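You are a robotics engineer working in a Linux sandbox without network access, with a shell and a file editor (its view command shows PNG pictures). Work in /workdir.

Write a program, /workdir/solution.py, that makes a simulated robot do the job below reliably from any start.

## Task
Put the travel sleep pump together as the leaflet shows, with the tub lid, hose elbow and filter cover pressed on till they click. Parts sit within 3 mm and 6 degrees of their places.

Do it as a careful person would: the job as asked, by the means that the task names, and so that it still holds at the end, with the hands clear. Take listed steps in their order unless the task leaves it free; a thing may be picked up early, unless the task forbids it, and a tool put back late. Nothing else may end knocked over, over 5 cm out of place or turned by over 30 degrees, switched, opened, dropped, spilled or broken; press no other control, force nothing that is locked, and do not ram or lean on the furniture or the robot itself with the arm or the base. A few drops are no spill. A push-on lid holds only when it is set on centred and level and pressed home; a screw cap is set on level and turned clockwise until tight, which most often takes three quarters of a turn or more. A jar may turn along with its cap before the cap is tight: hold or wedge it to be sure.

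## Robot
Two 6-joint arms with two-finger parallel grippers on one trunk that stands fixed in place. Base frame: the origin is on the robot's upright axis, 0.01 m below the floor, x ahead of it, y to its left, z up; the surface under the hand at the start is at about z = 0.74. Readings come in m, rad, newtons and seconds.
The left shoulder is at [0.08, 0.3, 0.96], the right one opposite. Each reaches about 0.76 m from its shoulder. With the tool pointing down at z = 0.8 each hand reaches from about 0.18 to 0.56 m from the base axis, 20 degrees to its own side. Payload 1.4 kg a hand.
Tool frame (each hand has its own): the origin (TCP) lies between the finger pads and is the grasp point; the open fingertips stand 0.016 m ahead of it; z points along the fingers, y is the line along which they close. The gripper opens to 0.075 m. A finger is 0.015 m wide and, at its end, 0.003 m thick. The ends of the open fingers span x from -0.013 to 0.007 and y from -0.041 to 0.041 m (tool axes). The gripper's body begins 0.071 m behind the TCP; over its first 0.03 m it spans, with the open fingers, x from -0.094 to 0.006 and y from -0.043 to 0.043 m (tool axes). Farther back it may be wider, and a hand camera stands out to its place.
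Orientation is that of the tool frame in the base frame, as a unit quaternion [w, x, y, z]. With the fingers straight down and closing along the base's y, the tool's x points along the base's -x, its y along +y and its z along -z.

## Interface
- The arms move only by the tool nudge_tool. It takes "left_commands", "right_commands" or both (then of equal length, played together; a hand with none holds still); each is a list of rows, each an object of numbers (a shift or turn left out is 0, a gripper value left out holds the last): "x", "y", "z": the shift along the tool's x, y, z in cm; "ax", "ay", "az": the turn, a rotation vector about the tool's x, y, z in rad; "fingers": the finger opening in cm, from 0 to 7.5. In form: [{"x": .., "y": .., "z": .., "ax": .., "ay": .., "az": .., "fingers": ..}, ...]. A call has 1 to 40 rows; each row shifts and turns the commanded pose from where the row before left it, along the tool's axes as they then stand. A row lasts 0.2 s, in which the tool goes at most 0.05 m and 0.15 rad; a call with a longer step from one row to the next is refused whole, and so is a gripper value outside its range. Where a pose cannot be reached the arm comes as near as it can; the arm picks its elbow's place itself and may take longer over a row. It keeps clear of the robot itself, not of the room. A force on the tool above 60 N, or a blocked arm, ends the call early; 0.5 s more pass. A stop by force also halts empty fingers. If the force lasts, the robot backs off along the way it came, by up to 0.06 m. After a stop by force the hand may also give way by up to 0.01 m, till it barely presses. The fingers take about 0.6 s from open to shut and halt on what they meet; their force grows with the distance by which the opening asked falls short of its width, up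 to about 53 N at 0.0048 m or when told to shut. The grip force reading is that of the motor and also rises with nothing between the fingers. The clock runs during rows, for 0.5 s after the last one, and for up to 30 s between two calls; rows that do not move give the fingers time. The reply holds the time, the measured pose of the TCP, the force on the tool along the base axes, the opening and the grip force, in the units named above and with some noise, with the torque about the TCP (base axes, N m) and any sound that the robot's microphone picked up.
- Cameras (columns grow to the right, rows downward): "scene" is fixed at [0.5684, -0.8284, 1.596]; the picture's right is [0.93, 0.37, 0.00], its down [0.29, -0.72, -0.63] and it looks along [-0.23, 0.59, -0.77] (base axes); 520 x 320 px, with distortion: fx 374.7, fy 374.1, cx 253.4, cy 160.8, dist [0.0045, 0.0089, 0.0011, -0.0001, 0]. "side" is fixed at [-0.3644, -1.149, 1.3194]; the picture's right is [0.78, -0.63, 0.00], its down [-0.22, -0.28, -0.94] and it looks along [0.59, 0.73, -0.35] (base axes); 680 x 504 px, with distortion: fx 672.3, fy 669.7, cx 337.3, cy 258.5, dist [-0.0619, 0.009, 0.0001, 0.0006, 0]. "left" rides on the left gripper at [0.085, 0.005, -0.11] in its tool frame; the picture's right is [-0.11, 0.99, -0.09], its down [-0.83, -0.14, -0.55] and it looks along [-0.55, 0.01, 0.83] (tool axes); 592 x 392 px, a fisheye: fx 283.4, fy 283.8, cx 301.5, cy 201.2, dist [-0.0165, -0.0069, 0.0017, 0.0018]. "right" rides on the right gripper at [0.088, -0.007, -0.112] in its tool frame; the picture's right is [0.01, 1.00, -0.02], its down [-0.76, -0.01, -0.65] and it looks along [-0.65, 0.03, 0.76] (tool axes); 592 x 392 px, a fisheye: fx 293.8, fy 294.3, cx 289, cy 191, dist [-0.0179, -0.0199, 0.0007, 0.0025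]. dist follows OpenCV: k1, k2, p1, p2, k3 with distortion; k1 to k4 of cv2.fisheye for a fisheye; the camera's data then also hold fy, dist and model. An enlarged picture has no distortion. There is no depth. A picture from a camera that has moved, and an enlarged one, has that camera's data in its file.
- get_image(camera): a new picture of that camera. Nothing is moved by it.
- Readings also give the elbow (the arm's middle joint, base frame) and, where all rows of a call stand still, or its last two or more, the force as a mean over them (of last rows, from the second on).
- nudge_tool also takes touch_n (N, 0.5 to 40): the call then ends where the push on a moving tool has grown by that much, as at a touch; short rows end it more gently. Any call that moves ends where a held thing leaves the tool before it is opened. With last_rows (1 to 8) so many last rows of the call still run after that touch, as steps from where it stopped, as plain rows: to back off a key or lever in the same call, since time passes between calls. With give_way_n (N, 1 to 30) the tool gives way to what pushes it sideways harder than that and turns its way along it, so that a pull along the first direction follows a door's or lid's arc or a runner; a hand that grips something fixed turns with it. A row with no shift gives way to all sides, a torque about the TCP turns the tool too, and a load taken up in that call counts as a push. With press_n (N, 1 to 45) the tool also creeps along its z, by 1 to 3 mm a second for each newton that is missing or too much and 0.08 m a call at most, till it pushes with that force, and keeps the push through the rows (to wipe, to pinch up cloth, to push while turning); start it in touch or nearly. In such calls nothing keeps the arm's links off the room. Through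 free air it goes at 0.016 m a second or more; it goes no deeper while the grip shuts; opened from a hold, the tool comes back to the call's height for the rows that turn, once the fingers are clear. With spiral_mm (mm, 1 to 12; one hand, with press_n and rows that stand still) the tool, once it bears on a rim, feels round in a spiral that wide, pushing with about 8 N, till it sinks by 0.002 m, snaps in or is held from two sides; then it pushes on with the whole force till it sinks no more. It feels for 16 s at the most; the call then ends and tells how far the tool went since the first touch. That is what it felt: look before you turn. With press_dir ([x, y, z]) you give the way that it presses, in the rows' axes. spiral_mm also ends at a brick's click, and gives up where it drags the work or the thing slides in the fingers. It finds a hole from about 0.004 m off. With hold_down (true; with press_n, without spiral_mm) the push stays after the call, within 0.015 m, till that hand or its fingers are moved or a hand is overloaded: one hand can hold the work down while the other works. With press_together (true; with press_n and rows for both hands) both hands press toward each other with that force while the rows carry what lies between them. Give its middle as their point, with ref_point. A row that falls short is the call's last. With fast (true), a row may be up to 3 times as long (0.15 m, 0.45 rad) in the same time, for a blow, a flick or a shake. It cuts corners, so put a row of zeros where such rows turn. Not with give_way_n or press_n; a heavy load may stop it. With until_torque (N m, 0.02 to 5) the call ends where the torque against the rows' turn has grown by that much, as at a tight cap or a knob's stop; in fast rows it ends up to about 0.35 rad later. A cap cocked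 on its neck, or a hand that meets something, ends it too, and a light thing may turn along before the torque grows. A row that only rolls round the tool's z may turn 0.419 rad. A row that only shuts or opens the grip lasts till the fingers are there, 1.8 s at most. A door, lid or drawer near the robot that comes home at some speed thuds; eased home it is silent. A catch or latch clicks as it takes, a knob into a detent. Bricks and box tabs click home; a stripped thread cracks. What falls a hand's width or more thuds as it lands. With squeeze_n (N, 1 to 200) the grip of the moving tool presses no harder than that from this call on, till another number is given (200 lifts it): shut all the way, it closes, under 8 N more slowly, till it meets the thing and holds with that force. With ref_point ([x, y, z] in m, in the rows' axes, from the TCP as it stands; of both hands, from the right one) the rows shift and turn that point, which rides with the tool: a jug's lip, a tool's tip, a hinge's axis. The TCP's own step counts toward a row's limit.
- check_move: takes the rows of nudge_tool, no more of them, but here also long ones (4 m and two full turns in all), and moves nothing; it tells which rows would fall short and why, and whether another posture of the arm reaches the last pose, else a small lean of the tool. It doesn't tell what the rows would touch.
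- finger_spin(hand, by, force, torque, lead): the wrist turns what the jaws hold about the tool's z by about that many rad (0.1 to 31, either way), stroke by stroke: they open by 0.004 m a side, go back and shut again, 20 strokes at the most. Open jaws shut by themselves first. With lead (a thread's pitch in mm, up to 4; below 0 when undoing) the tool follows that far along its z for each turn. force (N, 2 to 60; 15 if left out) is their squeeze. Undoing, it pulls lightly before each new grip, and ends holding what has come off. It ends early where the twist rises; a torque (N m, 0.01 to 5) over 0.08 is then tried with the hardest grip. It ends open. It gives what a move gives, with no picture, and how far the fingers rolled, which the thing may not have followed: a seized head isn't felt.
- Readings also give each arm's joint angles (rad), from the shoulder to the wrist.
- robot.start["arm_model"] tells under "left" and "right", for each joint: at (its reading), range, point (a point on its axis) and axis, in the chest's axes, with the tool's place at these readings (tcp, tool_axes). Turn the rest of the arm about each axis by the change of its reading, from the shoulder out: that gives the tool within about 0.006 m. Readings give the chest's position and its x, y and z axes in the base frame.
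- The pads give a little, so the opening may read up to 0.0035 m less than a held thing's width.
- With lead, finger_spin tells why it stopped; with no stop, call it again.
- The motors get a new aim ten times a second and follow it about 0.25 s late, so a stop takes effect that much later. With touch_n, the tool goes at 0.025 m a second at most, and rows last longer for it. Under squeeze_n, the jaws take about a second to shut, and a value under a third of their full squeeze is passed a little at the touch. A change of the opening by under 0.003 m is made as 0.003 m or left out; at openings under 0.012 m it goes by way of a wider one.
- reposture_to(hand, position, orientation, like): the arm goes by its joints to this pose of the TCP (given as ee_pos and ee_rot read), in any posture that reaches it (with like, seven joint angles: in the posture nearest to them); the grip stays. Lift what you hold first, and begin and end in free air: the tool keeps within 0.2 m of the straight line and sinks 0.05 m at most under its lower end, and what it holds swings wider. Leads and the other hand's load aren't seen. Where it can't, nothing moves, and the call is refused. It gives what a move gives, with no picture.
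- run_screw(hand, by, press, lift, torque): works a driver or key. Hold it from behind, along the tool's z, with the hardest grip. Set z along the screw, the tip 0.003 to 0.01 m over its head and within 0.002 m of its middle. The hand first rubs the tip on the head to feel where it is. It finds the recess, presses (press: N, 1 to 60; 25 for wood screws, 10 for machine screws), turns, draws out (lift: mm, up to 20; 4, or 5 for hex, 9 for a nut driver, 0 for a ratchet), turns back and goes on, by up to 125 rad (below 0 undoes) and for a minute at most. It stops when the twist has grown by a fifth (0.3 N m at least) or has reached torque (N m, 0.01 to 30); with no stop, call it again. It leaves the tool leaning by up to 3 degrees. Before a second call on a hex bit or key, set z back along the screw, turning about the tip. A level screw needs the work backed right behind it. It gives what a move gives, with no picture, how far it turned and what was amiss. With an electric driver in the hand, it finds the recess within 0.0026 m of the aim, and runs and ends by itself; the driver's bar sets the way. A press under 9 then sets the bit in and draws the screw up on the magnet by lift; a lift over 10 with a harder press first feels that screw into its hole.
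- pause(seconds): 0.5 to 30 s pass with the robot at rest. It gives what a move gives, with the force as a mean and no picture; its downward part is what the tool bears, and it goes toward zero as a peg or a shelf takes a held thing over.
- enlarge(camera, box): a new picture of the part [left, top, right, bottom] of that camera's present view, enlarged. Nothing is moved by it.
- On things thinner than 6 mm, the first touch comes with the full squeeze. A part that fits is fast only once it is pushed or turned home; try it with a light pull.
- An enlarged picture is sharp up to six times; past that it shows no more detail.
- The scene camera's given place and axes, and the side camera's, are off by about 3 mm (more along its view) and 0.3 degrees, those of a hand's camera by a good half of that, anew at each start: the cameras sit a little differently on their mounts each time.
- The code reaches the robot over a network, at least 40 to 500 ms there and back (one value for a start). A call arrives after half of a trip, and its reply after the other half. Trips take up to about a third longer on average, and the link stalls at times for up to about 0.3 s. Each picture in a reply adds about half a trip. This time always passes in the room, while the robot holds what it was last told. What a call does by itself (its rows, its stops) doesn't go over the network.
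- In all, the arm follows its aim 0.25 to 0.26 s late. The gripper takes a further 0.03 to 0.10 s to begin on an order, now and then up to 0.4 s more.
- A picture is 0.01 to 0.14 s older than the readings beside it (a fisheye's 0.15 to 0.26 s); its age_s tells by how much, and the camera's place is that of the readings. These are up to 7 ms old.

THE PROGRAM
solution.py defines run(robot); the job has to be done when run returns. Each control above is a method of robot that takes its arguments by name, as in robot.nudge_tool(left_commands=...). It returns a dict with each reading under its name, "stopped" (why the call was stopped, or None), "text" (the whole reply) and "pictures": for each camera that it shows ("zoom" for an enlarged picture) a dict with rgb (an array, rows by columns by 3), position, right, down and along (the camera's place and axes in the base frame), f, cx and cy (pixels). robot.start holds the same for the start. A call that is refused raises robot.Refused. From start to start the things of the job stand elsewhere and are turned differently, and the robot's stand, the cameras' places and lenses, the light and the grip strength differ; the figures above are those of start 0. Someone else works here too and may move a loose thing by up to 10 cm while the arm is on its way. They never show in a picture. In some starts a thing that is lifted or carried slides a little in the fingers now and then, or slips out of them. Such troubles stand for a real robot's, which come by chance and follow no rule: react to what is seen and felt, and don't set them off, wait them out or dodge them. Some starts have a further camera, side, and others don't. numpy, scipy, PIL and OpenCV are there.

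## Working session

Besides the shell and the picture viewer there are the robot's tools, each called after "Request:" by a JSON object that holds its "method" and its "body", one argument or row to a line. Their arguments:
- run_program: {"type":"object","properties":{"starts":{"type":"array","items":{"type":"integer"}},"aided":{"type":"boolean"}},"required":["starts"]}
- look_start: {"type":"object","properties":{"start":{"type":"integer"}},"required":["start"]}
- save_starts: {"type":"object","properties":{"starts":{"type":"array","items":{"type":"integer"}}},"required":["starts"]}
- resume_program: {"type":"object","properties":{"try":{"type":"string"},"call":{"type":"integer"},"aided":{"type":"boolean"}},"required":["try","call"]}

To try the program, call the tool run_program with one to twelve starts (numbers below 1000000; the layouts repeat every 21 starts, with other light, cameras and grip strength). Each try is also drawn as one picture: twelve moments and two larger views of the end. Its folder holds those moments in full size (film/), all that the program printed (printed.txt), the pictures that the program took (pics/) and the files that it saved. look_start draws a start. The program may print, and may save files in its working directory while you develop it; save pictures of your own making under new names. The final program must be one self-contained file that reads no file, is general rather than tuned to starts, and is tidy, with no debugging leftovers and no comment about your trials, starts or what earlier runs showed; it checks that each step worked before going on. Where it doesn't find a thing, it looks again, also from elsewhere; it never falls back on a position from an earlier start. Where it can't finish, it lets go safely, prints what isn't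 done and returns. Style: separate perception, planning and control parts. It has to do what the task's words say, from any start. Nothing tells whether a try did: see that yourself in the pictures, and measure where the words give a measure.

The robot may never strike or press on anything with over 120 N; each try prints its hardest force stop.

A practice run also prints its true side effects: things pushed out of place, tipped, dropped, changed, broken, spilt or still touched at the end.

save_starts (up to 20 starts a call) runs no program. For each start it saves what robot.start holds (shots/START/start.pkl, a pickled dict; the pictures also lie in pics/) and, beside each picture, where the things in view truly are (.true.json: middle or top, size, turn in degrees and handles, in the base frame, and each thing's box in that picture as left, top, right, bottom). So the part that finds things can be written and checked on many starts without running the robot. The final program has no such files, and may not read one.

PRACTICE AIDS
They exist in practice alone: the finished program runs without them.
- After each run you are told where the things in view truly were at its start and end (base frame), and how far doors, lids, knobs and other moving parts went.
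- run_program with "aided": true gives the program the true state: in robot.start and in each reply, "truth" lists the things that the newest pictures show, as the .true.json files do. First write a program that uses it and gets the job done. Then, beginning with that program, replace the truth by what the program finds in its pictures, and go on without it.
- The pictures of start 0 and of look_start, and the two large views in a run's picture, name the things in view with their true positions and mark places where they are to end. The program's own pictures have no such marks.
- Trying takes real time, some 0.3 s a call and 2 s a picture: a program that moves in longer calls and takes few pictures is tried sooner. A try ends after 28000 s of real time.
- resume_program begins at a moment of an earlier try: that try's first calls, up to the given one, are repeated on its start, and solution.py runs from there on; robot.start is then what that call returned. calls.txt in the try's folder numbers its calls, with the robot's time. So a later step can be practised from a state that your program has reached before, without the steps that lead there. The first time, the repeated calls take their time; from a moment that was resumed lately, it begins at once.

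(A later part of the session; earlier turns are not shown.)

```bash
cd /workdir; cat src/i_search.py src/k_paths.py
```

```text
from h_eyes import *  # build: drop

DIRECTIONS = 8
ON_BOARD, ON_PUMP = 9 * MM, 88 * MM                 # about how high above the table a loose part may lie
MOVED = spread([0.08, 0.08, 0], [0, 0, 3 * DEG])    # what someone else may do to a thing


def colour_mask(picture, bounds):
    return cv2.inRange(picture.colours(), *np.array(bounds, float)) // 255


def edge_maps(picture, shape, tolerance):
    """For each direction, how much it looks as if an edge of the shape ran within `tolerance` pixels."""
    (along_x, along_y), floor = picture.slopes(0.5 * tolerance)
    xx, yy, xy = (np.einsum("ijk,ijk->ij", *pair) for pair in ((along_x, along_x), (along_y, along_y), (along_x, along_y)))
    power, angle = xx + yy, np.arctan2(2 * xy, xx - yy)
    strength = power / (power + 4 * (floor * shape.contrast) ** 2) * (power > 0.6 * cv2.dilate(power, None))
    disc = cv2.getStructuringElement(cv2.MORPH_ELLIPSE, (2 * round(0.7 * tolerance) + 1,) * 2)
    maps = np.dstack([cv2.dilate(strength * np.maximum(np.cos(angle - 2 * math.pi * step / DIRECTIONS), 0) ** 2, disc)
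                      for step in range(DIRECTIONS)])
    maps = cv2.GaussianBlur(maps, (0, 0), 0.4 * tolerance)
    clutter = cv2.GaussianBlur(maps.mean(axis=2), (0, 0), 2 * tolerance)[..., None]
    coloured = cv2.dilate(colour_mask(picture, shape.colour), disc, iterations=2)[..., None]
    return ((maps - 0.5 * clutter + 0.3) * (0.3 + 0.7 * coloured) * 190).clip(0, 255).astype(np.uint8)


def headings(shape, rotation, height, span=(0, 2 * math.pi)):
    """Poses over the origin in which a resting shape is tried."""
    count = math.ceil((span[1] - span[0]) * shape.radius / (2.4 * search_grain(shape)))
    return poses(height * UP, turns(2, np.linspace(*span, count, endpoint=False)) @ rotation)


def search_grain(shape):
    return max(2 * MM, shape.radius / 28)


def match_tile(picture, maps, bodies, centre, count):
    """For each body, how well its contour meets edges when it is shifted to each point of a square grid."""
    grain = search_grain(bodies[0].shape)
    contours = [Contour(picture, body.at(shifted(body.pose, centre)), NO_BLOCKS, 70, cropped=False) for body in bodies]
    cells = [np.round((contour.points - centre) / grain).astype(int) for contour in contours]
    low, high = np.vstack(cells).min(axis=0), np.vstack(cells).max(axis=0)
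    z, x, y = np.mgrid[low[2]:high[2] + 1, low[0] - count:high[0] + count + 1, low[1] - count:high[1] + count + 1]
    pixels = np.round(picture.project(np.stack([x, y, z], axis=-1) * grain + centre)).astype(int)
    columns, rows = np.moveaxis(np.clip(pixels, -1, picture.size), -1, 0)
    unseen = np.pad(maps, ((0, 1), (0, 1), (0, 0)), constant_values=80)
    windows = np.lib.stride_tricks.sliding_window_view(np.moveaxis(unseen[rows, columns], -1, 0).copy(),
                                                       (2 * count + 1,) * 2, axis=(2, 3))
    for contour, cell in zip(contours, cells):
        directions = np.round(np.arctan2(*contour.normals.T[::-1]) * DIRECTIONS / math.pi).astype(int) % DIRECTIONS
        x, y, z = (cell - low).T
        slimness = max(0.3 - np.linalg.eigvalsh(contour.normals.T @ contour.normals)[0] / len(cell), 0)
        yield windows[directions, z, x, y].sum(axis=0, dtype=np.uint16) / (190 * len(cell)) - slimness


def likely_places(picture, bodies, area, blocks, wanted):
    """The few level shifts of the bodies, into the area (two corners), that best meet the edges: (score, body)."""
    shape, eye = bodies[0].shape, picture.pose[:3, 3]
    grain, level = search_grain(shape), np.mean([body.pivot()[2] for body in bodies])
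    distance = np.linalg.norm([*np.mean(area, axis=0), level] - eye)
    maps = edge_maps(picture, shape, max(grain * picture.focal[0] / distance, 1))
    extent = np.ptp(area, axis=0)
    tiles = np.ceil(extent / (0.35 * distance)).astype(int)
    count = math.ceil((extent / tiles).max() / grain / 2)
    found = []
    for tile in np.ndindex(*tiles):
        centre = np.append(area[0] + extent * np.add(tile, 0.5) / tiles, 0)
        if unit(centre + level * UP - eye) @ picture.pose[:3, 2] > 0.35:
            for body, scores in zip(bodies, match_tile(picture, maps, bodies, centre, count)):
                peaks = np.argwhere(scores == cv2.dilate(scores, np.ones((9, 9))))
                found += [(scores[tuple(peak)], body.at(shifted(body.pose, centre + np.append(peak - count, 0) * grain)))
                          for peak in peaks[np.argsort(-scores[tuple(peaks.T)])[:2]]]
    places = []
    for score, body in sorted(found, key=lambda entry: -entry[0]):
        if len(places) == wanted or score < 0.5:
            break
        if (not any(alike(body, other) for _, other in places) and has_room(body, blocks)
                and hidden(eye, body.points(), blocks).mean() < 0.6):
            places.append((score, body))
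    return places


def has_room(body, blocks):
    """Whether a body can be where it is without lying in something else."""
    foot = body.pose[None, :3, 3] + 3 * MM * UP
    return np.mean(block_distances(blocks, body.points()) < -3.5 * MM) < 0.2 and block_distances(blocks, foot)[0] > 0


def alike(first, second):
    distance, angle = gap(first.pose, second.pose)
    return distance < 4 * search_grain(first.shape) and angle < 20 * DEG


def look_alikes(shape):
    """The turns about its middle that leave a shape's outline about as it was."""
    size = np.ptp(shape.points, axis=0)
    return [pose(shape.middle, rotation) @ pose(-shape.middle) for rotation in Rotation.create_group("O").as_matrix()
            if np.allclose(np.abs(rotation @ size), size, rtol=0.1)]


def doubt_of_place(picture, body, tilt):
    """How far a body that was matched in one picture may be from the truth."""
    grain, sight = search_grain(body.shape), np.pad(body.pivot() - picture.pose[:3, 3], (0, 3))
    return spread(grain, [tilt, tilt, 1.5 * grain / body.shape.radius]) + np.outer(sight, sight) * 0.025 ** 2


def colour_share(picture, fit):
    """How much of a fitted contour has the shape's own colour beside it."""
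    contour, mask = fit.evidence.contours[0], colour_mask(picture, fit.body.shape.colour)
    beside = contour.normals * np.maximum(1.5 * MM * contour.zoom, 2.5)[:, None]
    return cv2.remap(mask, np.float32([contour.pixels + beside, contour.pixels - beside]), None,
                     cv2.INTER_NEAREST).max(axis=0).mean()


def square(middle, half):
    return np.array([np.subtract(middle[:2], half), np.add(middle[:2], half)])


def level_points(area, height):
    """A grid over an area at one height."""
    return np.array([(x, y, height) for x, y in itertools.product(*np.linspace(*area, 7).T)])


class View:
    """Pictures of a piece of the table from one place: one of the whole and one of each quarter."""

    def __init__(self, eyes, camera, area, quarters=True):
        areas, half = [area], np.ptp(area, axis=0) / 4
        if quarters:
            areas += [square(area.mean(axis=0) + half * corner, half) for corner in itertools.product((1, -1), (1, -1))]
        height = eyes.world.table_height() + 25 * MM
        self.shots = [(eyes.close_up(camera, level_points(piece, height), 30 * MM), piece) for piece in areas]

    def shots_for(self, shape):
        return self.shots[:1] if shape.radius > 0.1 else self.shots[1:]

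    def pictures_of(self, body):
        def outside(shot):
            return np.max((shot[1] - body.pivot()[:2]) * [[1], [-1]])

        shot = min(self.shots_for(body.shape), key=outside)
        return [shot[0]] if outside(shot) < body.shape.radius / 2 else []


class Claim:
    """A guess at where a thing is, refined by one picture after another. Each that should show it has a vote."""

    CAMERA_DOUBT = spread(2.5 * MM, 0.4 * DEG)

    def __init__(self, name, body, doubt, pictures, blocks):
        self.name, self.body, self.pictures, self.votes = name, body, pictures, []
        self.explained = 0.0    # the greatest length of edges that it accounts for in a picture
        for picture in pictures:
            screens = np.vstack([blocks, picture.screens])
            if sum(self.votes) < 0 or len(Contour(picture, self.body, screens, 50).points) < 18:
                continue
            both = doubt + self.CAMERA_DOUBT
            fit = Fit([(picture, self.body, screens)], both, count=160)
            self.votes.append(fit.shown and min(fit.support - 0.5, 2 * fit.all_round) * math.sqrt(fit.shown)
                              - 0.5 * max(0.65 - colour_share(picture, fit), 0))
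            length = fit.evidence.weights.sum() * fit.evidence.contours[0].spacing
            self.explained = max(self.explained, (fit.support - 0.3) * length)
            if self.votes[-1] > 0:
                share = doubt @ np.linalg.inv(both)
                doubt = doubt - share @ (both - np.linalg.inv(fit.information + np.linalg.inv(both))) @ share.T
                self.body = self.body.moved(share @ fit.vector)

    def weight(self):
        """What the votes come to; one picture alone proves nothing."""
        return sum(self.votes) * (sum(vote > 0.03 for vote in self.votes) >= 2)


class Finder:
    """Finds things whose place is not known."""

    TABLE_HEIGHT = 0.74

    def __init__(self, world, eyes):
        self.world, self.eyes = world, eyes

    def _adopt_pump(self, picture, seen):
        """Brings the belief into line with the pump as it was seen; it may have been moved since it was seen last."""
        world, noise = self.world, spread(1 * MM, 0.3 * DEG)
        for _ in range(2):
            body, eye = world.body(PUMP), world.cameras[picture.camera].pose()
            local = inverse(picture.pose) @ seen.pose
            target = body.at(eye @ pose(local[:3, 3] * body.scale / seen.scale, local[:3, :3]))
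            motion = [*target.pivot() - body.pivot(), *turn_vector(target.pose[:3, :3] @ body.pose[:3, :3].T)]
            rates = world.seen_rates(PUMP, picture.camera)
            stayed, moved = (surprise(motion, world.doubt(rates) + noise + extra) for extra in (0, MOVED))
            if moved > MOST_SURPRISE:
                return False
            if stayed > moved + 12:
                world.loosen(PUMP, MOVED)
            world.learn(rates, motion, noise / 9, keep_doubt=True)
        return self.eyes.measure(picture, PUMP, spread(1.5 * MM, 0.7 * DEG))

    def _stances(self, name, any_face, level):
        """The poses over the origin in which a thing may rest."""
        shape, table = SHAPES[name], self.world.table_height()
        part = next((part for part in PARTS if part.name == name), None)
        if part is None:
            return headings(shape, np.eye(3), table, (-0.7, 0.7) if name == LEAFLET else (0, 2 * math.pi))
        stances = []
        for rotation, height, steadiness in part.rests:
            if any_face or rotation[2, 2] > 0.9 or rotation[2, 2] > -0.5 and part.topples and steadiness > 0.35:
                repeats = np.sum(rotation[2] @ part.symmetries[:, :3, :3] @ rotation[2] > 0.9)
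                stances += list(headings(shape, rotation, table + level + height, (0, 2 * math.pi / repeats)))
        return stances

    def _claims(self, name, views, stances, blocks):
        bodies = [Body(SHAPES[name], self.world.size_of(name), frame) for frame in stances]
        places = [(score, body, picture, view) for view in views for picture, area in view.shots_for(SHAPES[name])
                  for score, body in likely_places(picture, bodies, area, np.vstack([blocks, picture.screens]), 4)]
        claims = []
        for _, body, picture, view in sorted(places, key=lambda place: -place[0])[:20]:
            if not any(claim.weight() > 0.5 and alike(claim.body, body) for claim in claims):
                doubt = doubt_of_place(picture, body, (0.5 if name in STANDING_FLAT else 5) * DEG)
                others = [each for other in views if other is not view for each in other.pictures_of(body)]
                claims.append(Claim(name, body, doubt, [picture, *others], blocks))
        return claims

    def find(self, names, views, any_face=False, level=ON_BOARD):
        """Places one of these things, which look alike, where the views agree best; tells whether they do."""
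        world = self.world
        blocks = np.vstack([world.body(name).blocks() for name in world.things])
        claims = (self._claims(name, views, self._stances(name, any_face, level), blocks) for name in names)
        best = max(itertools.chain(*claims), key=Claim.weight, default=None)
        if best is None or best.weight() < 0.28:
            return False
        if best.name in BOARDS:
            best = max((Claim(name, Body(SHAPES[name], world.scale, best.body.pose @ level_pose((0, 0, 0), heading)),
                              spread(MM, 0.3 * DEG), best.pictures, blocks)
                        for name in names for heading in (0, math.pi)), key=Claim.weight)
        if any_face:
            best = max((Claim(best.name, best.body.at(best.body.pose @ turned), spread(MM, DEG), best.pictures, blocks)
                        for turned in look_alikes(best.body.shape)), key=lambda claim: claim.explained)
        if best.name in STANDING_FLAT:
            world.put(best.name, level_pose((*best.body.pose[:2, 3], world.table_height()), heading_of(best.body.pose)),
                      spread([3 * MM, 3 * MM, MM], [0.1 * DEG, 0.1 * DEG, DEG]))
        else:
            world.put(best.name, best.body.pose, spread(3 * MM, 2 * DEG))
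        return True

    def find_pump(self, picture, area):
        """Finds the pump with a camera whose own pose may be far off, and so learns that pose."""
        world, shape = self.world, SHAPES[PUMP]
        known = PUMP in world.things
        table = world.table_height() if known else self.TABLE_HEIGHT
        span = heading_of(world.body(PUMP).pose) + np.array([-0.15, 0.2]) if known else (0, 2 * math.pi)
        frames = np.vstack([headings(shape, np.eye(3), table + share * (picture.pose[2, 3] - table), span)
                            for share in (-0.1, -0.05, 0, 0.05, 0.1)])
        blocks, tilt = self.eyes.blocks(PUMP), (3 if picture.camera in HANDS else 0.5) * DEG
        fits = [Fit([(picture, body, blocks)], doubt_of_place(picture, body, tilt))
                for _, body in likely_places(picture, [Body(shape, world.scale, frame) for frame in frames], area, blocks, 5)]
        fit = max((fit for fit in fits if fit.shown > 0.3 and fit.support > 0.6),
                  key=lambda fit: fit.support + 0.1 * fit.shown, default=None)
        if fit is None:
            return False
        if not known:
            world.put(PUMP, level_pose((*fit.body.pose[:2, 3], table), heading_of(fit.body.pose)),
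                      spread([0.1, 0.1, 0.015], [0.05 * DEG, 0.05 * DEG, 20 * DEG]))
        return self._adopt_pump(picture, fit.body)
from j_planner import *  # build: drop


def raised(arm, posture, rise):
    """A posture with the tool that much higher, and drawn in if it has to be."""
    tool = arm.tools(posture)
    inward = unit((arm.kinematics.foot - tool[:3, 3]) * (1, 1, 0))
    for height, draw in itertools.product((rise, rise / 2), (0, 0.015, 0.03, 0.06, -0.03, -0.06)):
        lifted, margin = arm.solve(shifted(tool, height * UP + draw * inward))
        if margin > 0.02:
            return lifted
    return posture


def fill_in(postures, step):
    """Postures along straight lines in joint space, with no joint turning more than a step between them."""
    return np.vstack([np.linspace(first, second, 2 + int(np.abs((second - first) * (1, 1, 1, 0.6, 0.6, 0.4)).max() / step))
                      for first, second in zip(postures, postures[1:])])


def path_clearance(world, arm, obstacles, waypoints):
    """The least clearance along a path; more room is asked for the farther it is from its ends."""
    postures = fill_in(waypoints, 0.03)
    tools = arm.tools(postures)
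    from_ends = np.minimum(*(np.abs(postures - end).max(axis=1) for end in postures[[0, -1]]))
    extra = np.clip(0.06 * (from_ends - 0.05), 0, 15 * MM)
    clearance = obstacles.clearance(arm, postures, arm.opening, extra=extra)
    held = world.held_by(arm)
    if held:
        points = apply(tools @ world.things[held].anchor, SHAPES[held].points * world.scale)
        clearance = np.minimum(clearance, obstacles.distances(points).min(axis=1) / (3 * MM + extra))
    return clearance[from_ends > 0.02].min(initial=ROOMY)


def plan_path(world, arm, goal, random, least):
    """Waypoints from the arm's posture to the goal, or None if no way has the least clearance."""
    obstacles = Obstacles(world, arm)
    start = arm.posture
    heights = [arm.tools(end)[2, 3] - world.table_height() for end in (start, goal)]

    def candidates():
        if np.abs(goal - start).max() < 0.4 or min(heights) > 0.15:
            yield [start, goal]
        for detours, level in itertools.product((0, 12), (0.13, 0.18, 0.24)):
            first, last = (raised(arm, end, max(level - height, 15 * MM)) for end, height in zip((start, goal), heights))
            if not detours:
                yield [start, first, last, goal]
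            for _ in range(detours):
                middle = (first + last) / 2 + random.normal((0, -0.3, 0.1, 0, 0, 0), 0.25)
                if arm.kinematics.margin(middle) > 0.02:
                    yield [start, first, middle, last, goal]

    best = least, None
    for waypoints in candidates():
        best = max(best, (path_clearance(world, arm, obstacles, waypoints), waypoints), key=lambda entry: entry[0])
        if best[0] >= 1:
            break
    return best[1]


def plan_viewpoint(world, arm, points, distance, random, busy=(), unlike=()):
    """A posture from which the arm's camera sees the points, from about that distance.

    It stays clear of the other arm in each of the `busy` postures, and in the last of them it looks past
    that arm. `unlike` holds lines of sight from which the new one should differ. Failing that, it only keeps away."""
    count, centre = 6000, points.mean(axis=0)
    rotations = (turns(2, random.uniform(0, 2 * math.pi, count)) @ turns(1, random.uniform(0, 1.2, count))
                 @ turns(2, random.uniform(0, 2 * math.pi, count)) @ FINGERS_DOWN)
    ranges = distance * np.exp(random.uniform(-0.3, 0.8, count))
    sights = unit(random.uniform((-0.6, -0.6, 1), (0.6, -0.25, 1), (count, 3)))
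    tools = poses(centre - (rotations @ apply(arm.mount, sights * ranges[:, None])[..., None])[..., 0], rotations)
    postures, margins = arm.solve(tools)
    eyes = (tools @ arm.mount)[:, :3, 3]
    costs = np.abs(np.log(ranges / distance)) + 0.12 * np.abs(postures - arm.posture).sum(axis=1)
    local = apply(inverse(tools @ arm.mount), points[::4])
    across, down = np.moveaxis(local[..., :2] / local[..., 2:], -1, 0)
    costs += 3 * np.mean((np.abs(across) > 1.2) | (down < -0.7) | (down > 0.05), axis=1)
    costs += 4 * np.maximum(0.7 - unit(eyes - centre)[:, 2], 0)
    for sight in unlike:
        costs += 1.5 * (unit(centre - eyes) @ unit(sight)) ** 4
    safe = (margins > 0.08) & (tools[:, 2, 3] > world.table_height() + 0.13) & (tools[:, 0, 3] < 0.55)
    order = np.flatnonzero(safe)[np.argsort(costs[safe])]
    other = world.other(arm)
    obstacles = Obstacles(world, arm)
    for posture in busy:
        obstacles.add_arm(other, posture, 45 * MM)
    screens = np.vstack([other.blocks(busy[-1] if len(busy) else None), world.body(PUMP).blocks()])
    for batch in np.array_split(order, len(order) // 60 + 1):
        batch = batch[obstacles.clearance(arm, postures[batch], WIDEST, extra=15 * MM) >= 1]
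        if len(batch):
            return postures[min(batch, key=lambda index: costs[index] + 2 * hidden(eyes[index], points, screens).mean())]
    return plan_retreat(world, arm, obstacles, random)


def plan_retreat(world, arm, obstacles, random):
    """The raised posture that keeps farthest from obstacles to come, and clear of those that are there."""
    postures = random.uniform((-1.0, -1.0, 0.8, 0.3, 0, -1.0), (1.0, 0.1, 2.2, 1.4, 0, 1.0), (400, 6))
    now, later = (each.clearance(arm, postures, WIDEST, extra=15 * MM) for each in (Obstacles(world, arm), obstacles))
    merits = np.minimum(later, 1.5) - 0.05 * np.abs(postures - arm.posture).sum(axis=1)
    return postures[np.argmax(np.where((now >= 1) & (arm.kinematics.margin(postures) > 0.05), merits, -np.inf))]


def plan_twist(world, arm, wanted, tool, heights):
    """As much of a twist, either way, as the arm has reach and room for; `tool` gives its pose at a height and twist."""
    obstacles = Obstacles(world, arm)
    for twist in np.array([1, -1, 0.7, -0.7]) * wanted:
        postures, margins = arm.solve(np.array([tool(height, twist * share) for height in heights for share in (0.5, 1)]))
        if margins.min() > 0.08 and obstacles.clearance(arm, postures, arm.opening).min() >= 1.5:
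            return twist
    return 0.0


def tool_on_spot(rotations, spot):
    """Tool poses whose lowest fingertip corner lies on the spot."""
    corners = rotations @ TIP_CORNERS.T
    second = np.clip(0.5 + (corners[..., 2:, 0] - corners[..., 2:, 1]) / (2 * MM), 0, 1)
    return poses(spot - corners[..., 0] * (1 - second) - corners[..., 1] * second, rotations)


def plan_push(world, name, spot, opening, random):
    """The arm and the turn of its tool for pushing down on a spot of a thing, or None."""
    count, options = 3000, []
    rotations = turns(2, random.uniform(0, 2 * math.pi, count)) @ turns(1, random.uniform(-1.1, 0.5, count)) @ FINGERS_DOWN
    tools = tool_on_spot(rotations, spot)
    tips = [spot + side * opening / 2 * rotations[..., 1] - 2.5 * MM * UP for side in (1, -1)]
    off_part = np.maximum(*(block_distances(world.body(name).blocks(), tip) for tip in tips)) / MM
    for arm in world.arms.values():
        postures = arm.solve(tools)[0]
        wrist_levers = np.linalg.norm(arm.kinematics.levers(postures, TIP_CORNERS[1])[:, 3:, 2], axis=1)
        costs = reach_costs(world, arm, tools, 25 * MM) + wrist_levers / 0.1 + 2 * off_part
        best = np.argsort(costs)[:150]
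        others, everything = (Obstacles(world, arm, without, with_other_arm=False) for without in ([name], []))
        just_above = arm.solve(shifted(tools[best], 4 * MM * UP))[0]
        clearance = np.minimum(others.clearance(arm, postures[best], opening),
                               2 * everything.clearance(arm, just_above, opening) - 1.5)
        costs = costs[best] + np.where(clearance >= 1, 1 / np.maximum(clearance, 1), np.inf)
        options.append((costs.min(), arm, rotations[best[costs.argmin()]]))
    cost, arm, rotation = min(options, key=lambda option: option[0])
    return (arm, rotation) if np.isfinite(cost) else None
```

```bash
cd /workdir; cat src/j_planner.py src/l_driver.py
```

```text
from i_search import *  # build: drop

# ======================================================================================
# Planning: grasps, viewpoints and paths that are in reach and touch nothing.
# ======================================================================================

HOVER = 45 * MM             # how far above a grasp the hand stops to look
ROOMY = 4.0                 # a clearance of this many allowances is as good as any


def wide_opening(width, cramp):
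    return np.clip(width + (20 - 12 * cramp) * MM, 12.5 * MM, WIDEST)


def loose_opening(width):
    return np.maximum(width + 6 * MM, 12.5 * MM)


class Obstacles:
    """All that one arm has to keep clear of."""

    def __init__(self, world, arm, without=(), with_other_arm=True):
        self.table, self.sides, self.shoulder = world.table_height(), world.free_sides(), np.abs(arm.kinematics.foot)
        self.groups = []
        for name in world.things:
            if name not in without and name != world.held_by(arm):
                self.add(world.body(name))
        for other in world.arms.values():
            if with_other_arm and other is not arm:
                self.add_arm(other, other.posture, 15 * MM)

    def add(self, body):
        self._add_group(body.blocks(), apply(body.pose, body.shape.points * body.scale), 30 * MM)

    def add_arm(self, arm, posture, berth):
        self._add_group(arm.blocks(posture) + (0, 0, 0, berth), arm.skin(posture[None], WIDEST)[0], berth + 45 * MM)

    def _add_group(self, blocks, points, reach):
        self.groups.append((blocks.astype(np.float32), points.min(axis=0) - reach, points.max(axis=0) + reach))

    def distances(self, points):
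        """How far points are from the nearest obstacle, at the least."""
        x, y, z = flat = np.ascontiguousarray(points.reshape(-1, 3).T, np.float32)
        beam, post = np.maximum(x - 0.16, z - 0.90), np.maximum(x - 0.06, np.abs(y) - 0.06)
        shoulders = np.maximum(np.hypot(x - self.shoulder[0], np.abs(y) - self.shoulder[1]), z - self.shoulder[2]) - 0.055
        nearest = np.minimum.reduce([z - self.table, y - self.sides[0], self.sides[1] - y, beam, post, shoulders])
        for blocks, low, high in self.groups:
            near = np.flatnonzero((z < high[2]) & (y > low[1]) & (y < high[1]) & (x > low[0]) & (x < high[0]))
            nearest[near] = np.minimum(nearest[near], block_distances(blocks, flat[:, near].T))
        return nearest.reshape(points.shape[:-1])

    def clearance(self, arm, postures, openings, floor=0.0, extra=0.0):
        """For each posture, the least ratio of a skin point's distance to its allowance (below 1: too near)."""
        if not len(postures):
            return np.zeros(0)
        points, allowance = arm.skin(postures, openings), arm.bulk.allowance
        floors = np.where(allowance > 3 * MM, 0, floor)
        distances = np.minimum(self.distances(points), points[..., 2] - floors)
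        distances[:, 0] = np.minimum(distances[:, 0], arm.room_to_itself(postures))
        return np.minimum((distances / (allowance + np.reshape(extra, (-1, 1)))).min(axis=1), ROOMY)


class Grasps:
    """Many ways to hold a part: poses of the tool in the part's frame, with a cost for a weak hold.

    If the part is held, the last of them is the present hold."""

    def __init__(self, world, part, random, count=50000):
        found = []
        for grip in part.grips:
            tools = self._sample(grip.half * world.scale, random, count // len(part.grips))
            place = pose(grip.at * world.scale, grip.axes)
            costs = grip.penalty + np.concatenate([self._weakness(batch, grip.half * world.scale, place)
                                                   for batch in np.array_split(tools, 1 + len(tools) // 200)])
            holds = np.isfinite(costs)
            found.append((place @ tools[holds], costs[holds], np.full(holds.sum(), grip.width * world.scale)))
        if world.holder(part.name):
            found.append(([inverse(world.things[part.name].anchor)], [0], [world.holder(part.name).opening + MM]))
        self.tools, self.costs, self.widths = (np.concatenate(column) for column in zip(*found))

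    @staticmethod
    def _sample(half, random, count):
        """Tool poses that lay a point of the pads' middle line, or one of their corners, on a point of the patch."""
        rotations = turns(1, random.uniform(0, 2 * math.pi, count)) @ turns(2, math.pi * random.integers(2, size=count))
        contacts = np.insert(random.uniform(-1, 1, (count, 2)) * half, 1, 0, axis=1)
        pads = np.array([0.5, 0, 16]) * MM + random.uniform(2.5 * MM, 12 * MM, (count, 1)) * (-0.2, 0, -1)
        pads[0::6], pads[1::6] = TIP_CORNERS * (0.75, 1, 0.9)
        return poses(contacts - (rotations @ pads[..., None])[..., 0], rotations)

    @staticmethod
    def _weakness(tools, halves, place):
        """A hold is weak where the pads cover little of the patch, or do so far from the part's axis."""
        grid = np.meshgrid(*(np.linspace(-half, half, 1 + int(half / (0.8 * MM))) for half in halves))
        patch = np.insert(np.reshape(grid, (2, -1)).T, 1, 0, axis=1)
        across, _, along = np.moveaxis(apply(inverse(tools).astype(np.float32), patch.astype(np.float32)), -1, 0) / MM
        insets = np.minimum.reduce([16 - along, along + 12, 6.5 - across, across + 13 - np.maximum(along / 2, 0)])
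        deepest = insets.max(axis=1)
        covered = insets > np.minimum(2, deepest[:, None] / 2)
        shares = covered / np.maximum(covered.sum(axis=1, keepdims=True), 1)
        centres = shares @ patch
        extent = np.sqrt(np.maximum(shares @ (patch ** 2).sum(axis=1) - (centres ** 2).sum(axis=1), 0))
        lever = np.linalg.norm(apply(place, centres)[:, :2], axis=1)
        weakness = 5 * MM / (extent + 0.5 * MM) + lever / (50 * MM) + 2 * np.maximum(4 - deepest, 0)
        return np.where(deepest > 1, weakness, np.inf).astype(np.float32)


def reach_costs(world, arm, tools, lift):
    """The cost of working at tool poses that must also be in reach when lifted."""
    lowest = (tools[:, 2, :3] @ arm.bulk.outermost.T).min(axis=1) + tools[:, 2, 3]
    margin = np.where((tools[:, 2, 2] < 0.1) & (lowest > world.table_height() - 5 * MM), np.inf, 0)
    for height in (0, lift):
        left = margin > 0.05
        margin[left] = np.minimum(margin[left], arm.solve(shifted(tools[left], height * UP))[1])
    tilt = np.arccos(np.clip(-tools[:, 2, 2], -1, 1))
    crossing = np.maximum(-tools[:, 1, 3] * np.sign(arm.kinematics.foot[1]) - 0.1, 0)
    return np.where(margin > 0.05, 0.08 / np.maximum(margin, 0.05) + 0.5 * tilt ** 2 + crossing / 0.1, np.inf)


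class Station:
    """A pose at which a part is taken or left, with what each grasp costs there for each arm.

    The costs first tell only of reach; `check` adds what a grasp would come near. Where it is cramped
    (from 0 to 1), the hand lets go short of a seat, and elsewhere it comes with a narrower opening."""

    def __init__(self, world, part, grasps, frame, seat=False, penalty=0.0):
        self.world, self.part, self.grasps, self.seat, self.penalty = world, part, grasps, seat, penalty
        self.body = Body(part.shape, world.scale, frame)
        tools, lift = frame @ grasps.tools, part.hover * world.scale if seat else HOVER
        self.costs = np.float32([reach_costs(world, arm, tools, lift) for arm in world.arms.values()])
        self.checked = np.zeros(self.costs.shape, bool)
        self.cramps = np.zeros(self.costs.shape, np.float16)

    def check(self, hands, grasps):
        cramps = np.array([0, 0.5, 1])
        for hand, arm in enumerate(self.world.arms.values()):
            chosen = grasps[(hands == hand) & ~self.checked[hands, grasps]]
            clearance = np.zeros((len(cramps), len(chosen)))
            for row, cramp in enumerate(cramps):
                tight = clearance.max(axis=0) < (ROOMY if self.seat else 1)
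                if tight.any():
                    clearance[row, tight] = self._clearance(arm, chosen[tight], cramp)
            costs = np.where(clearance >= 1, 1.2 / np.maximum(clearance, 1), np.inf)
            costs += cramps[:, None] * (0.4 if self.seat else 1.5)
            self.costs[hand, chosen] += costs.min(axis=0)
            self.cramps[hand, chosen] = cramps[costs.argmin(axis=0)]
            self.checked[hand, chosen] = True

    def _clearance(self, arm, chosen, cramp):
        body = self.body.at(shifted(self.body.pose, self.seat * cramp * self.part.short * UP))
        tools, widths = body.pose @ self.grasps.tools[chosen], self.grasps.widths[chosen]
        others, everything = (Obstacles(self.world, arm, [self.part.name], with_other_arm=False) for _ in range(2))
        everything.add(body)
        lowest = apply(self.body.pose, self.body.shape.points * self.body.scale)[:, 2].min()
        floor = 0 if self.seat else lowest - 1.5 * MM
        others.table = everything.table = min(others.table, lowest - 1.5 * MM)
        opened = loose_opening(widths) if self.seat else wide_opening(widths, cramp)
        clearance = np.full(len(tools), ROOMY)
        for obstacles, openings, lift in ((everything, loose_opening(widths) + MM, 0), (others, widths, 0),
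                                          (others, opened, 0), (everything, opened, 0),
                                          (everything, opened, 12 * MM), (everything, opened, 30 * MM)):
            left = np.flatnonzero(clearance >= 1)
            if not len(left):
                break
            found = obstacles.clearance(arm, arm.solve(shifted(tools[left], lift * UP))[0], openings[left], floor)
            clearance[left] = np.minimum(clearance[left], found if obstacles is others else ROOMY * (found >= 1))
        return clearance


class Leg:
    """One carry of a part, from station to station, by the best grasp. It costs infinitely much if there is none."""

    def __init__(self, start, end):
        self.start, self.end = start, end
        grasps = start.grasps
        while True:
            costs = self.bounds(start, end)
            hopeful = np.append(np.flatnonzero(np.isfinite(costs)), 0)
            hands, chosen = np.unravel_index(hopeful[np.argsort(costs.flat[hopeful])[:60]], costs.shape)
            self.cost = costs[hands[0], chosen[0]]
            if np.isinf(self.cost) or (start.checked & end.checked)[hands[0], chosen[0]]:
                break
            for station in (end, start):
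                open_ones = np.isfinite(start.costs[hands, chosen] + end.costs[hands, chosen])
                station.check(hands[open_ones], chosen[open_ones])
        self.arm = start.world.arms[HANDS[hands[0]]]
        self.grasp, self.width = grasps.tools[chosen[0]], grasps.widths[chosen[0]]
        self.opening = float(wide_opening(self.width, float(start.cramps[hands[0], chosen[0]])))
        self.short = end.seat * float(end.cramps[hands[0], chosen[0]]) * end.part.short

    @staticmethod
    def bounds(start, end):
        return start.costs + end.costs + start.grasps.costs + end.penalty


class Router:
    """Finds how to bring a part to its seat: in one carry, or by setting it down to take it anew."""

    SET_DOWN = 1.0      # what setting a part down costs beyond the two carries

    def __init__(self, world, part, random):
        self.world, self.part = world, part
        self.grasps = Grasps(world, part, random)
        self.seats = [Station(world, part, self.grasps, seat, seat=True) for seat in world.seats(part)]
        self.start = Station(world, part, self.grasps, world.body(part.name).pose)
        if world.holder(part.name):
            self.start.costs[:], self.start.checked[:] = np.inf, True
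            self.start.costs[HANDS.index(world.holder(part.name).name), -1] = 0

    def stops(self):
        return [Station(self.world, self.part, self.grasps, frame, penalty=self.SET_DOWN + 0.15 / steadiness)
                for frame, steadiness in table_poses(self.world, self.part)]

    def set_down(self):
        """The best carry to the bare table, or None."""
        legs = (Leg(self.start, stop) for stop in self.stops)
        return min((leg for leg in legs if np.isfinite(leg.cost)), key=lambda leg: leg.cost, default=None)

    def legs(self):
        start = self.start
        routes = [self._direct(start)]
        if self._cost(routes[0]) > 8:
            routes.append(self._by_stop(start, self._direct, self._direct_bound))
        if np.isinf(min(map(self._cost, routes))):
            routes.append(self._by_stop(start, lambda stop: self._by_stop(stop, self._direct, self._direct_bound),
                                        lambda stop: 1 - stop.body.pose[2, 2], wanted=1))
        best = min(routes, key=self._cost)
        return best if np.isfinite(self._cost(best)) else []

    @staticmethod
    def _cost(route):
        return sum(leg.cost for leg in route) if route else np.inf

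    def _direct(self, start):
        return [min((Leg(start, seat) for seat in self.seats), key=lambda leg: leg.cost)]

    def _direct_bound(self, start):
        return min(Leg.bounds(start, seat).min() for seat in self.seats)

    def _by_stop(self, start, onward, onward_bound, wanted=6):
        untried, routes = list(self.stops), []
        while untried and len(routes) < wanted:
            bounds = [Leg.bounds(start, stop).min() + onward_bound(stop) for stop in untried]
            if np.isinf(min(bounds)):
                break
            first = Leg(start, untried.pop(np.argmin(bounds)))
            route = [first, *onward(first.end)] if np.isfinite(first.cost) else []
            if len(route) > 1 and np.isfinite(self._cost(route)):
                routes.append(route)
        return min(routes, key=self._cost, default=[])


def table_poses(world, part):
    """Poses in which a part can be set down on the bare table, and how steady each is."""
    pump = world.body(PUMP).pivot()
    spots = np.mgrid[max(0.26, pump[0] - 0.24):0.46:0.01, pump[1] - 0.42:pump[1] + 0.42:0.01].reshape(2, -1).T
    blocks = np.vstack([world.body(name).blocks() for name in world.things if name != part.name])
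    points = np.insert(spots, 2, world.table_height() + 5 * MM, axis=1)
    room = block_distances(blocks, points) - part.shape.radius
    spots, room = spots[room > 15 * MM], room[room > 15 * MM]
    if not len(spots):
        return []
    chosen = {np.argmin(np.linalg.norm(spots - wish, axis=1) - 1.5 * np.minimum(room, 60 * MM))
              for wish in ((0.3, 0), (0.36, 0.2), (0.36, -0.2))}
    found = []
    for index, (rotation, height, steadiness) in itertools.product(chosen, part.rests):
        if steadiness > 0.12 and rotation[2, 2] > -0.9 or rotation[2, 2] > 0.9:
            for heading in np.arange(0, 360, 30) * DEG:
                turned = turns(2, heading) @ rotation
                foot = spots[index] - (turned @ part.shape.middle)[:2]
                found.append((pose((*foot, world.table_height() + height * world.scale), turned), steadiness))
    return found
from k_paths import *  # build: drop

# ======================================================================================
# Control: moving the arms, handling one part, and the job as a whole.
# ======================================================================================

STIFFNESS = np.array([230, 260, 330, 14, 14, 14])               # of the joints, in N m / rad
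UNREAD_STIFFNESS = np.array([750, 750, 2000, 200, 200, 200])    # of that part of their give which the readings miss
MOST_TRIM = np.array([0.012, 0.015, 0.025, 0.04, 0.04, 0.04])


class Impasse(Exception):
    """The job cannot go on."""


class Mishap(Exception):
    """A step did not work; the job looks again and tries anew."""


class Blocked(Mishap):
    """A hand has met something that should not be there."""


class Lost(Mishap):
    """A thing has to be looked for anew."""

    def __init__(self, name, reason="the %s is not where it was"):
        super().__init__(reason % name)
        self.name = name


class Driver:
    """Turns postures and true tool poses into rows, and keeps the world's readings up to date."""

    def __init__(self, robot, world, random):
        self.robot, self.world, self.random = robot, world, random
        self.aims = {arm: arm.read_tool(robot.start) for arm in world.arms.values()}
        self.trims = {arm: np.zeros(6) for arm in world.arms.values()}
        self.dead_ends = {arm: 0 for arm in world.arms.values()}
        self.reply = robot.start
        self.clicks = 0

    def _note(self, reply):
        self.reply = reply
        self.clicks += any(sound in reply["text"] for sound in ("click", "snap"))
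        for arm in self.world.arms.values():
            self.world.move_arm(arm, arm.kinematics.solve(arm.read_tool(reply)))
            arm.opening = reply[arm.name + "_opening"]

    def _send(self, arm, rows, **options):
        self._note(self.robot.nudge_tool(**{arm.name + "_commands": rows}, **options))
        reason = self.reply["stopped"] or ("out of reach" in self.reply["text"] and "a move fell short")
        if reason:
            for each in self.world.arms.values():
                self.rest(each)
            raise Mishap(reason)

    def rest(self, arm):
        """Aims the arm at where it is. Rows count from the aim, which a stop or a grip may shift unseen."""
        self.aims[arm], self.trims[arm] = arm.read_tool(self.reply), np.zeros(6)
        position, orientation, like = (list(self.reply[arm.name + key]) for key in ("_ee_pos", "_ee_rot", "_joint angles"))
        with contextlib.suppress(self.robot.Refused):
            self._note(self.robot.reposture_to(hand=arm.name, position=position, orientation=orientation, like=like))

    def force(self, arm):
        return np.array(self.reply[arm.name + "_wrist_force"])

    def _check_free(self, arm):
        if self.force(arm)[2] > 10:
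            raise Blocked("the %s hand met something" % arm.name)

    def follow(self, arm, postures, pace=1.0):
        """Goes from the present aim through the postures, easing off at both ends."""
        kinematics = arm.kinematics
        dense = fill_in([kinematics.solve(self.aims[arm]), *postures], 0.01)
        tools = kinematics.forward(dense)
        steps = inverse(tools[:-1]) @ tools[1:]
        efforts = np.maximum(np.linalg.norm(steps[:, :3, 3], axis=1) / 0.03,
                             np.linalg.norm(turn_vector(steps[:, :3, :3]), axis=1) / 0.13) / pace
        progress = np.append(0, np.cumsum(efforts + 1e-9))
        count = math.ceil(progress[-1]) + (3 if progress[-1] > 1.5 else 0)
        speeds = np.minimum(np.minimum(np.arange(count), np.arange(count)[::-1]) + 1, 4)
        marks = np.cumsum(speeds) / speeds.sum() * progress[-1]
        rows = []
        for tool in kinematics.forward(np.column_stack([np.interp(marks, progress, joint) for joint in dense.T])):
            step = inverse(self.aims[arm]) @ tool
            numbers = [*step[:3, 3] * 100, *turn_vector(step[:3, :3])]
            rows.append(dict(zip(("x", "y", "z", "ax", "ay", "az"), map(float, numbers))))
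            self.aims[arm] = tool
        rows.append({})
        for first in range(0, len(rows), 40):
            self._send(arm, rows[first:first + 40])

    def set_fingers(self, arm, opening, squeeze=None):
        """A stop may halt the fingers half way, so they are told again."""
        options = {"squeeze_n": squeeze} if squeeze else {}
        for _ in range(3):
            with contextlib.suppress(Mishap):
                return self._send(arm, [{"fingers": float(min(opening, WIDEST) * 100)}, {}, {}], **options)

    @staticmethod
    def posture_for(arm, tool):
        posture, margin = arm.solve(tool)
        if margin < -0.06 or np.any(posture != np.clip(posture, *arm.kinematics.limits.T)):
            raise Mishap("a pose is out of the %s arm's reach" % arm.name)
        return posture

    def travel(self, arm, posture):
        """Goes to a posture by a free way. While it finds none, it makes do with a little less room each time."""
        waypoints = plan_path(self.world, arm, posture, self.random, 0.5 * 0.85 ** self.dead_ends[arm])
        self.dead_ends[arm] = self.dead_ends[arm] + 1 if waypoints is None else 0.9 * self.dead_ends[arm]
        if waypoints is None:
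            raise Mishap("no way is free for the %s arm" % arm.name)
        self.follow(arm, waypoints[1:], 0.8 if self.world.held_by(arm) else 1.0)
        self.trims[arm] = np.zeros(6)
        self._check_free(arm)

    def park(self, arm):
        if np.abs(arm.posture - arm.home).max() > 0.1:
            with contextlib.suppress(Mishap):
                self.travel(arm, arm.home)

    def park_both(self):
        """One arm may be in the other's way at first."""
        for hand in HANDS * 2:
            self.park(self.world.arms[hand])

    def move(self, arm, tool, pace=0.25, level_only=False):
        """A short straight move of the tool. What the readings then miss trims the aim of the next one."""
        start = arm.pose()
        shares = np.linspace(0, 1, 2 + int(np.divide(gap(start, tool), (15 * MM, 4 * DEG)).max()))[1:]
        self.follow(arm, [self.posture_for(arm, blend(start, tool, share)) + self.trims[arm] for share in shares], pace)
        if level_only:
            tool = shifted(tool, (arm.pose()[2, 3] - tool[2, 3]) * UP)
        self.trims[arm] = np.clip(0.9 * self.trims[arm] + 0.55 * (arm.solve(tool)[0] - arm.posture), -MOST_TRIM, MOST_TRIM)

    def settle(self, arm, tool, tolerance=0.8 * MM):
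        """Moves through free air till the readings show the tool at the pose, asking less of it with each try."""
        for attempt in range(9):
            self.move(arm, tool)
            miss = np.linalg.norm((arm.pose() - tool)[:3, 3] * (1, 1, 0.6))
            if max(miss, gap(arm.pose(), tool)[1] * 55 * MM) < tolerance + (attempt / 7) ** 2 * MM:
                return
            self._check_free(arm)

    def rise(self, arm, height):
        """Goes straight up, or as nearly so as the arm's reach allows."""
        self.follow(arm, [raised(arm, arm.posture, share * height) for share in (0.25, 0.5, 1)], 0.35)
        self.trims[arm] = np.zeros(6)

    def lower(self, arm, tool, rim=np.inf):
        """Comes down toward a pose till the tool is there or bears on something; tells how far above it that is.

        Where it bears on something higher than `rim`, it feels round in a spiral for the way in."""
        height = aim = arm.pose()[2, 3] - tool[2, 3]
        free_trim, aside = self.trims[arm], np.zeros(3)
        spiral = [turns(2, 1.1 * step)[:, 0] * (0.7 + 0.12 * step) * MM for step in range(12)]
        while height > 0.3 * MM:
            if height - aim < 1.5 * MM:
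                free_trim = self.trims[arm]
            if height - aim < (2.5 if self.force(arm)[2] > 6 else 4.5) * MM:
                aim = max(aim - 2.5 * MM, height - 5.5 * MM, min(-0.7 * MM, aim - MM))
            elif height > rim and spiral:
                aside = spiral.pop(0)
            else:
                self.trims[arm] = free_trim     # a leaning hand slides outward as it bears down
                self.move(arm, shifted(tool, (height - MM) * UP + aside), 0.08, level_only=True)
                break
            self.move(arm, shifted(tool, aim * UP + aside), 0.08, level_only=True)
            height = arm.pose()[2, 3] - tool[2, 3]
        return height

    def press(self, arm, spot, force, depth):
        """Pushes a spot that the tool bears on straight down, till it clicks, has sunk that far or stands the force.

        The joints are soft, so each is aimed as far ahead as its share of the force will bend it back.
        Tells how far the spot sank."""
        tool, clicks = arm.pose(), self.clicks
        point = apply(inverse(tool), spot)
        sunk, extra = 0.0, np.zeros(3)
        for level in [*np.linspace(8, force, math.ceil(force / 5)), force, force]:
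            posture = self.posture_for(arm, shifted(tool, -sunk * UP))
            levers = arm.kinematics.levers(posture, point)
            aim = posture + self.trims[arm] - levers @ (level * UP + extra) / STIFFNESS
            try:
                self.follow(arm, [np.clip(aim, *arm.kinematics.limits.T)], 0.15)
            except Mishap:      # the arm can push no harder in this posture
                break
            extra = np.clip(extra + 0.45 * (level * UP - self.force(arm)), -0.5 * level, 0.5 * level)
            offset = apply(arm.tools(arm.posture + levers @ self.force(arm) / UNREAD_STIFFNESS), point) - spot
            sunk = np.clip(-offset[2], 0, depth)
            if self.clicks > clicks or sunk == depth or np.linalg.norm(offset[:2]) > 6 * MM:
                break
        self.follow(arm, [self.posture_for(arm, shifted(tool, -sunk * UP)) + self.trims[arm]], 0.25)
        return sunk
```

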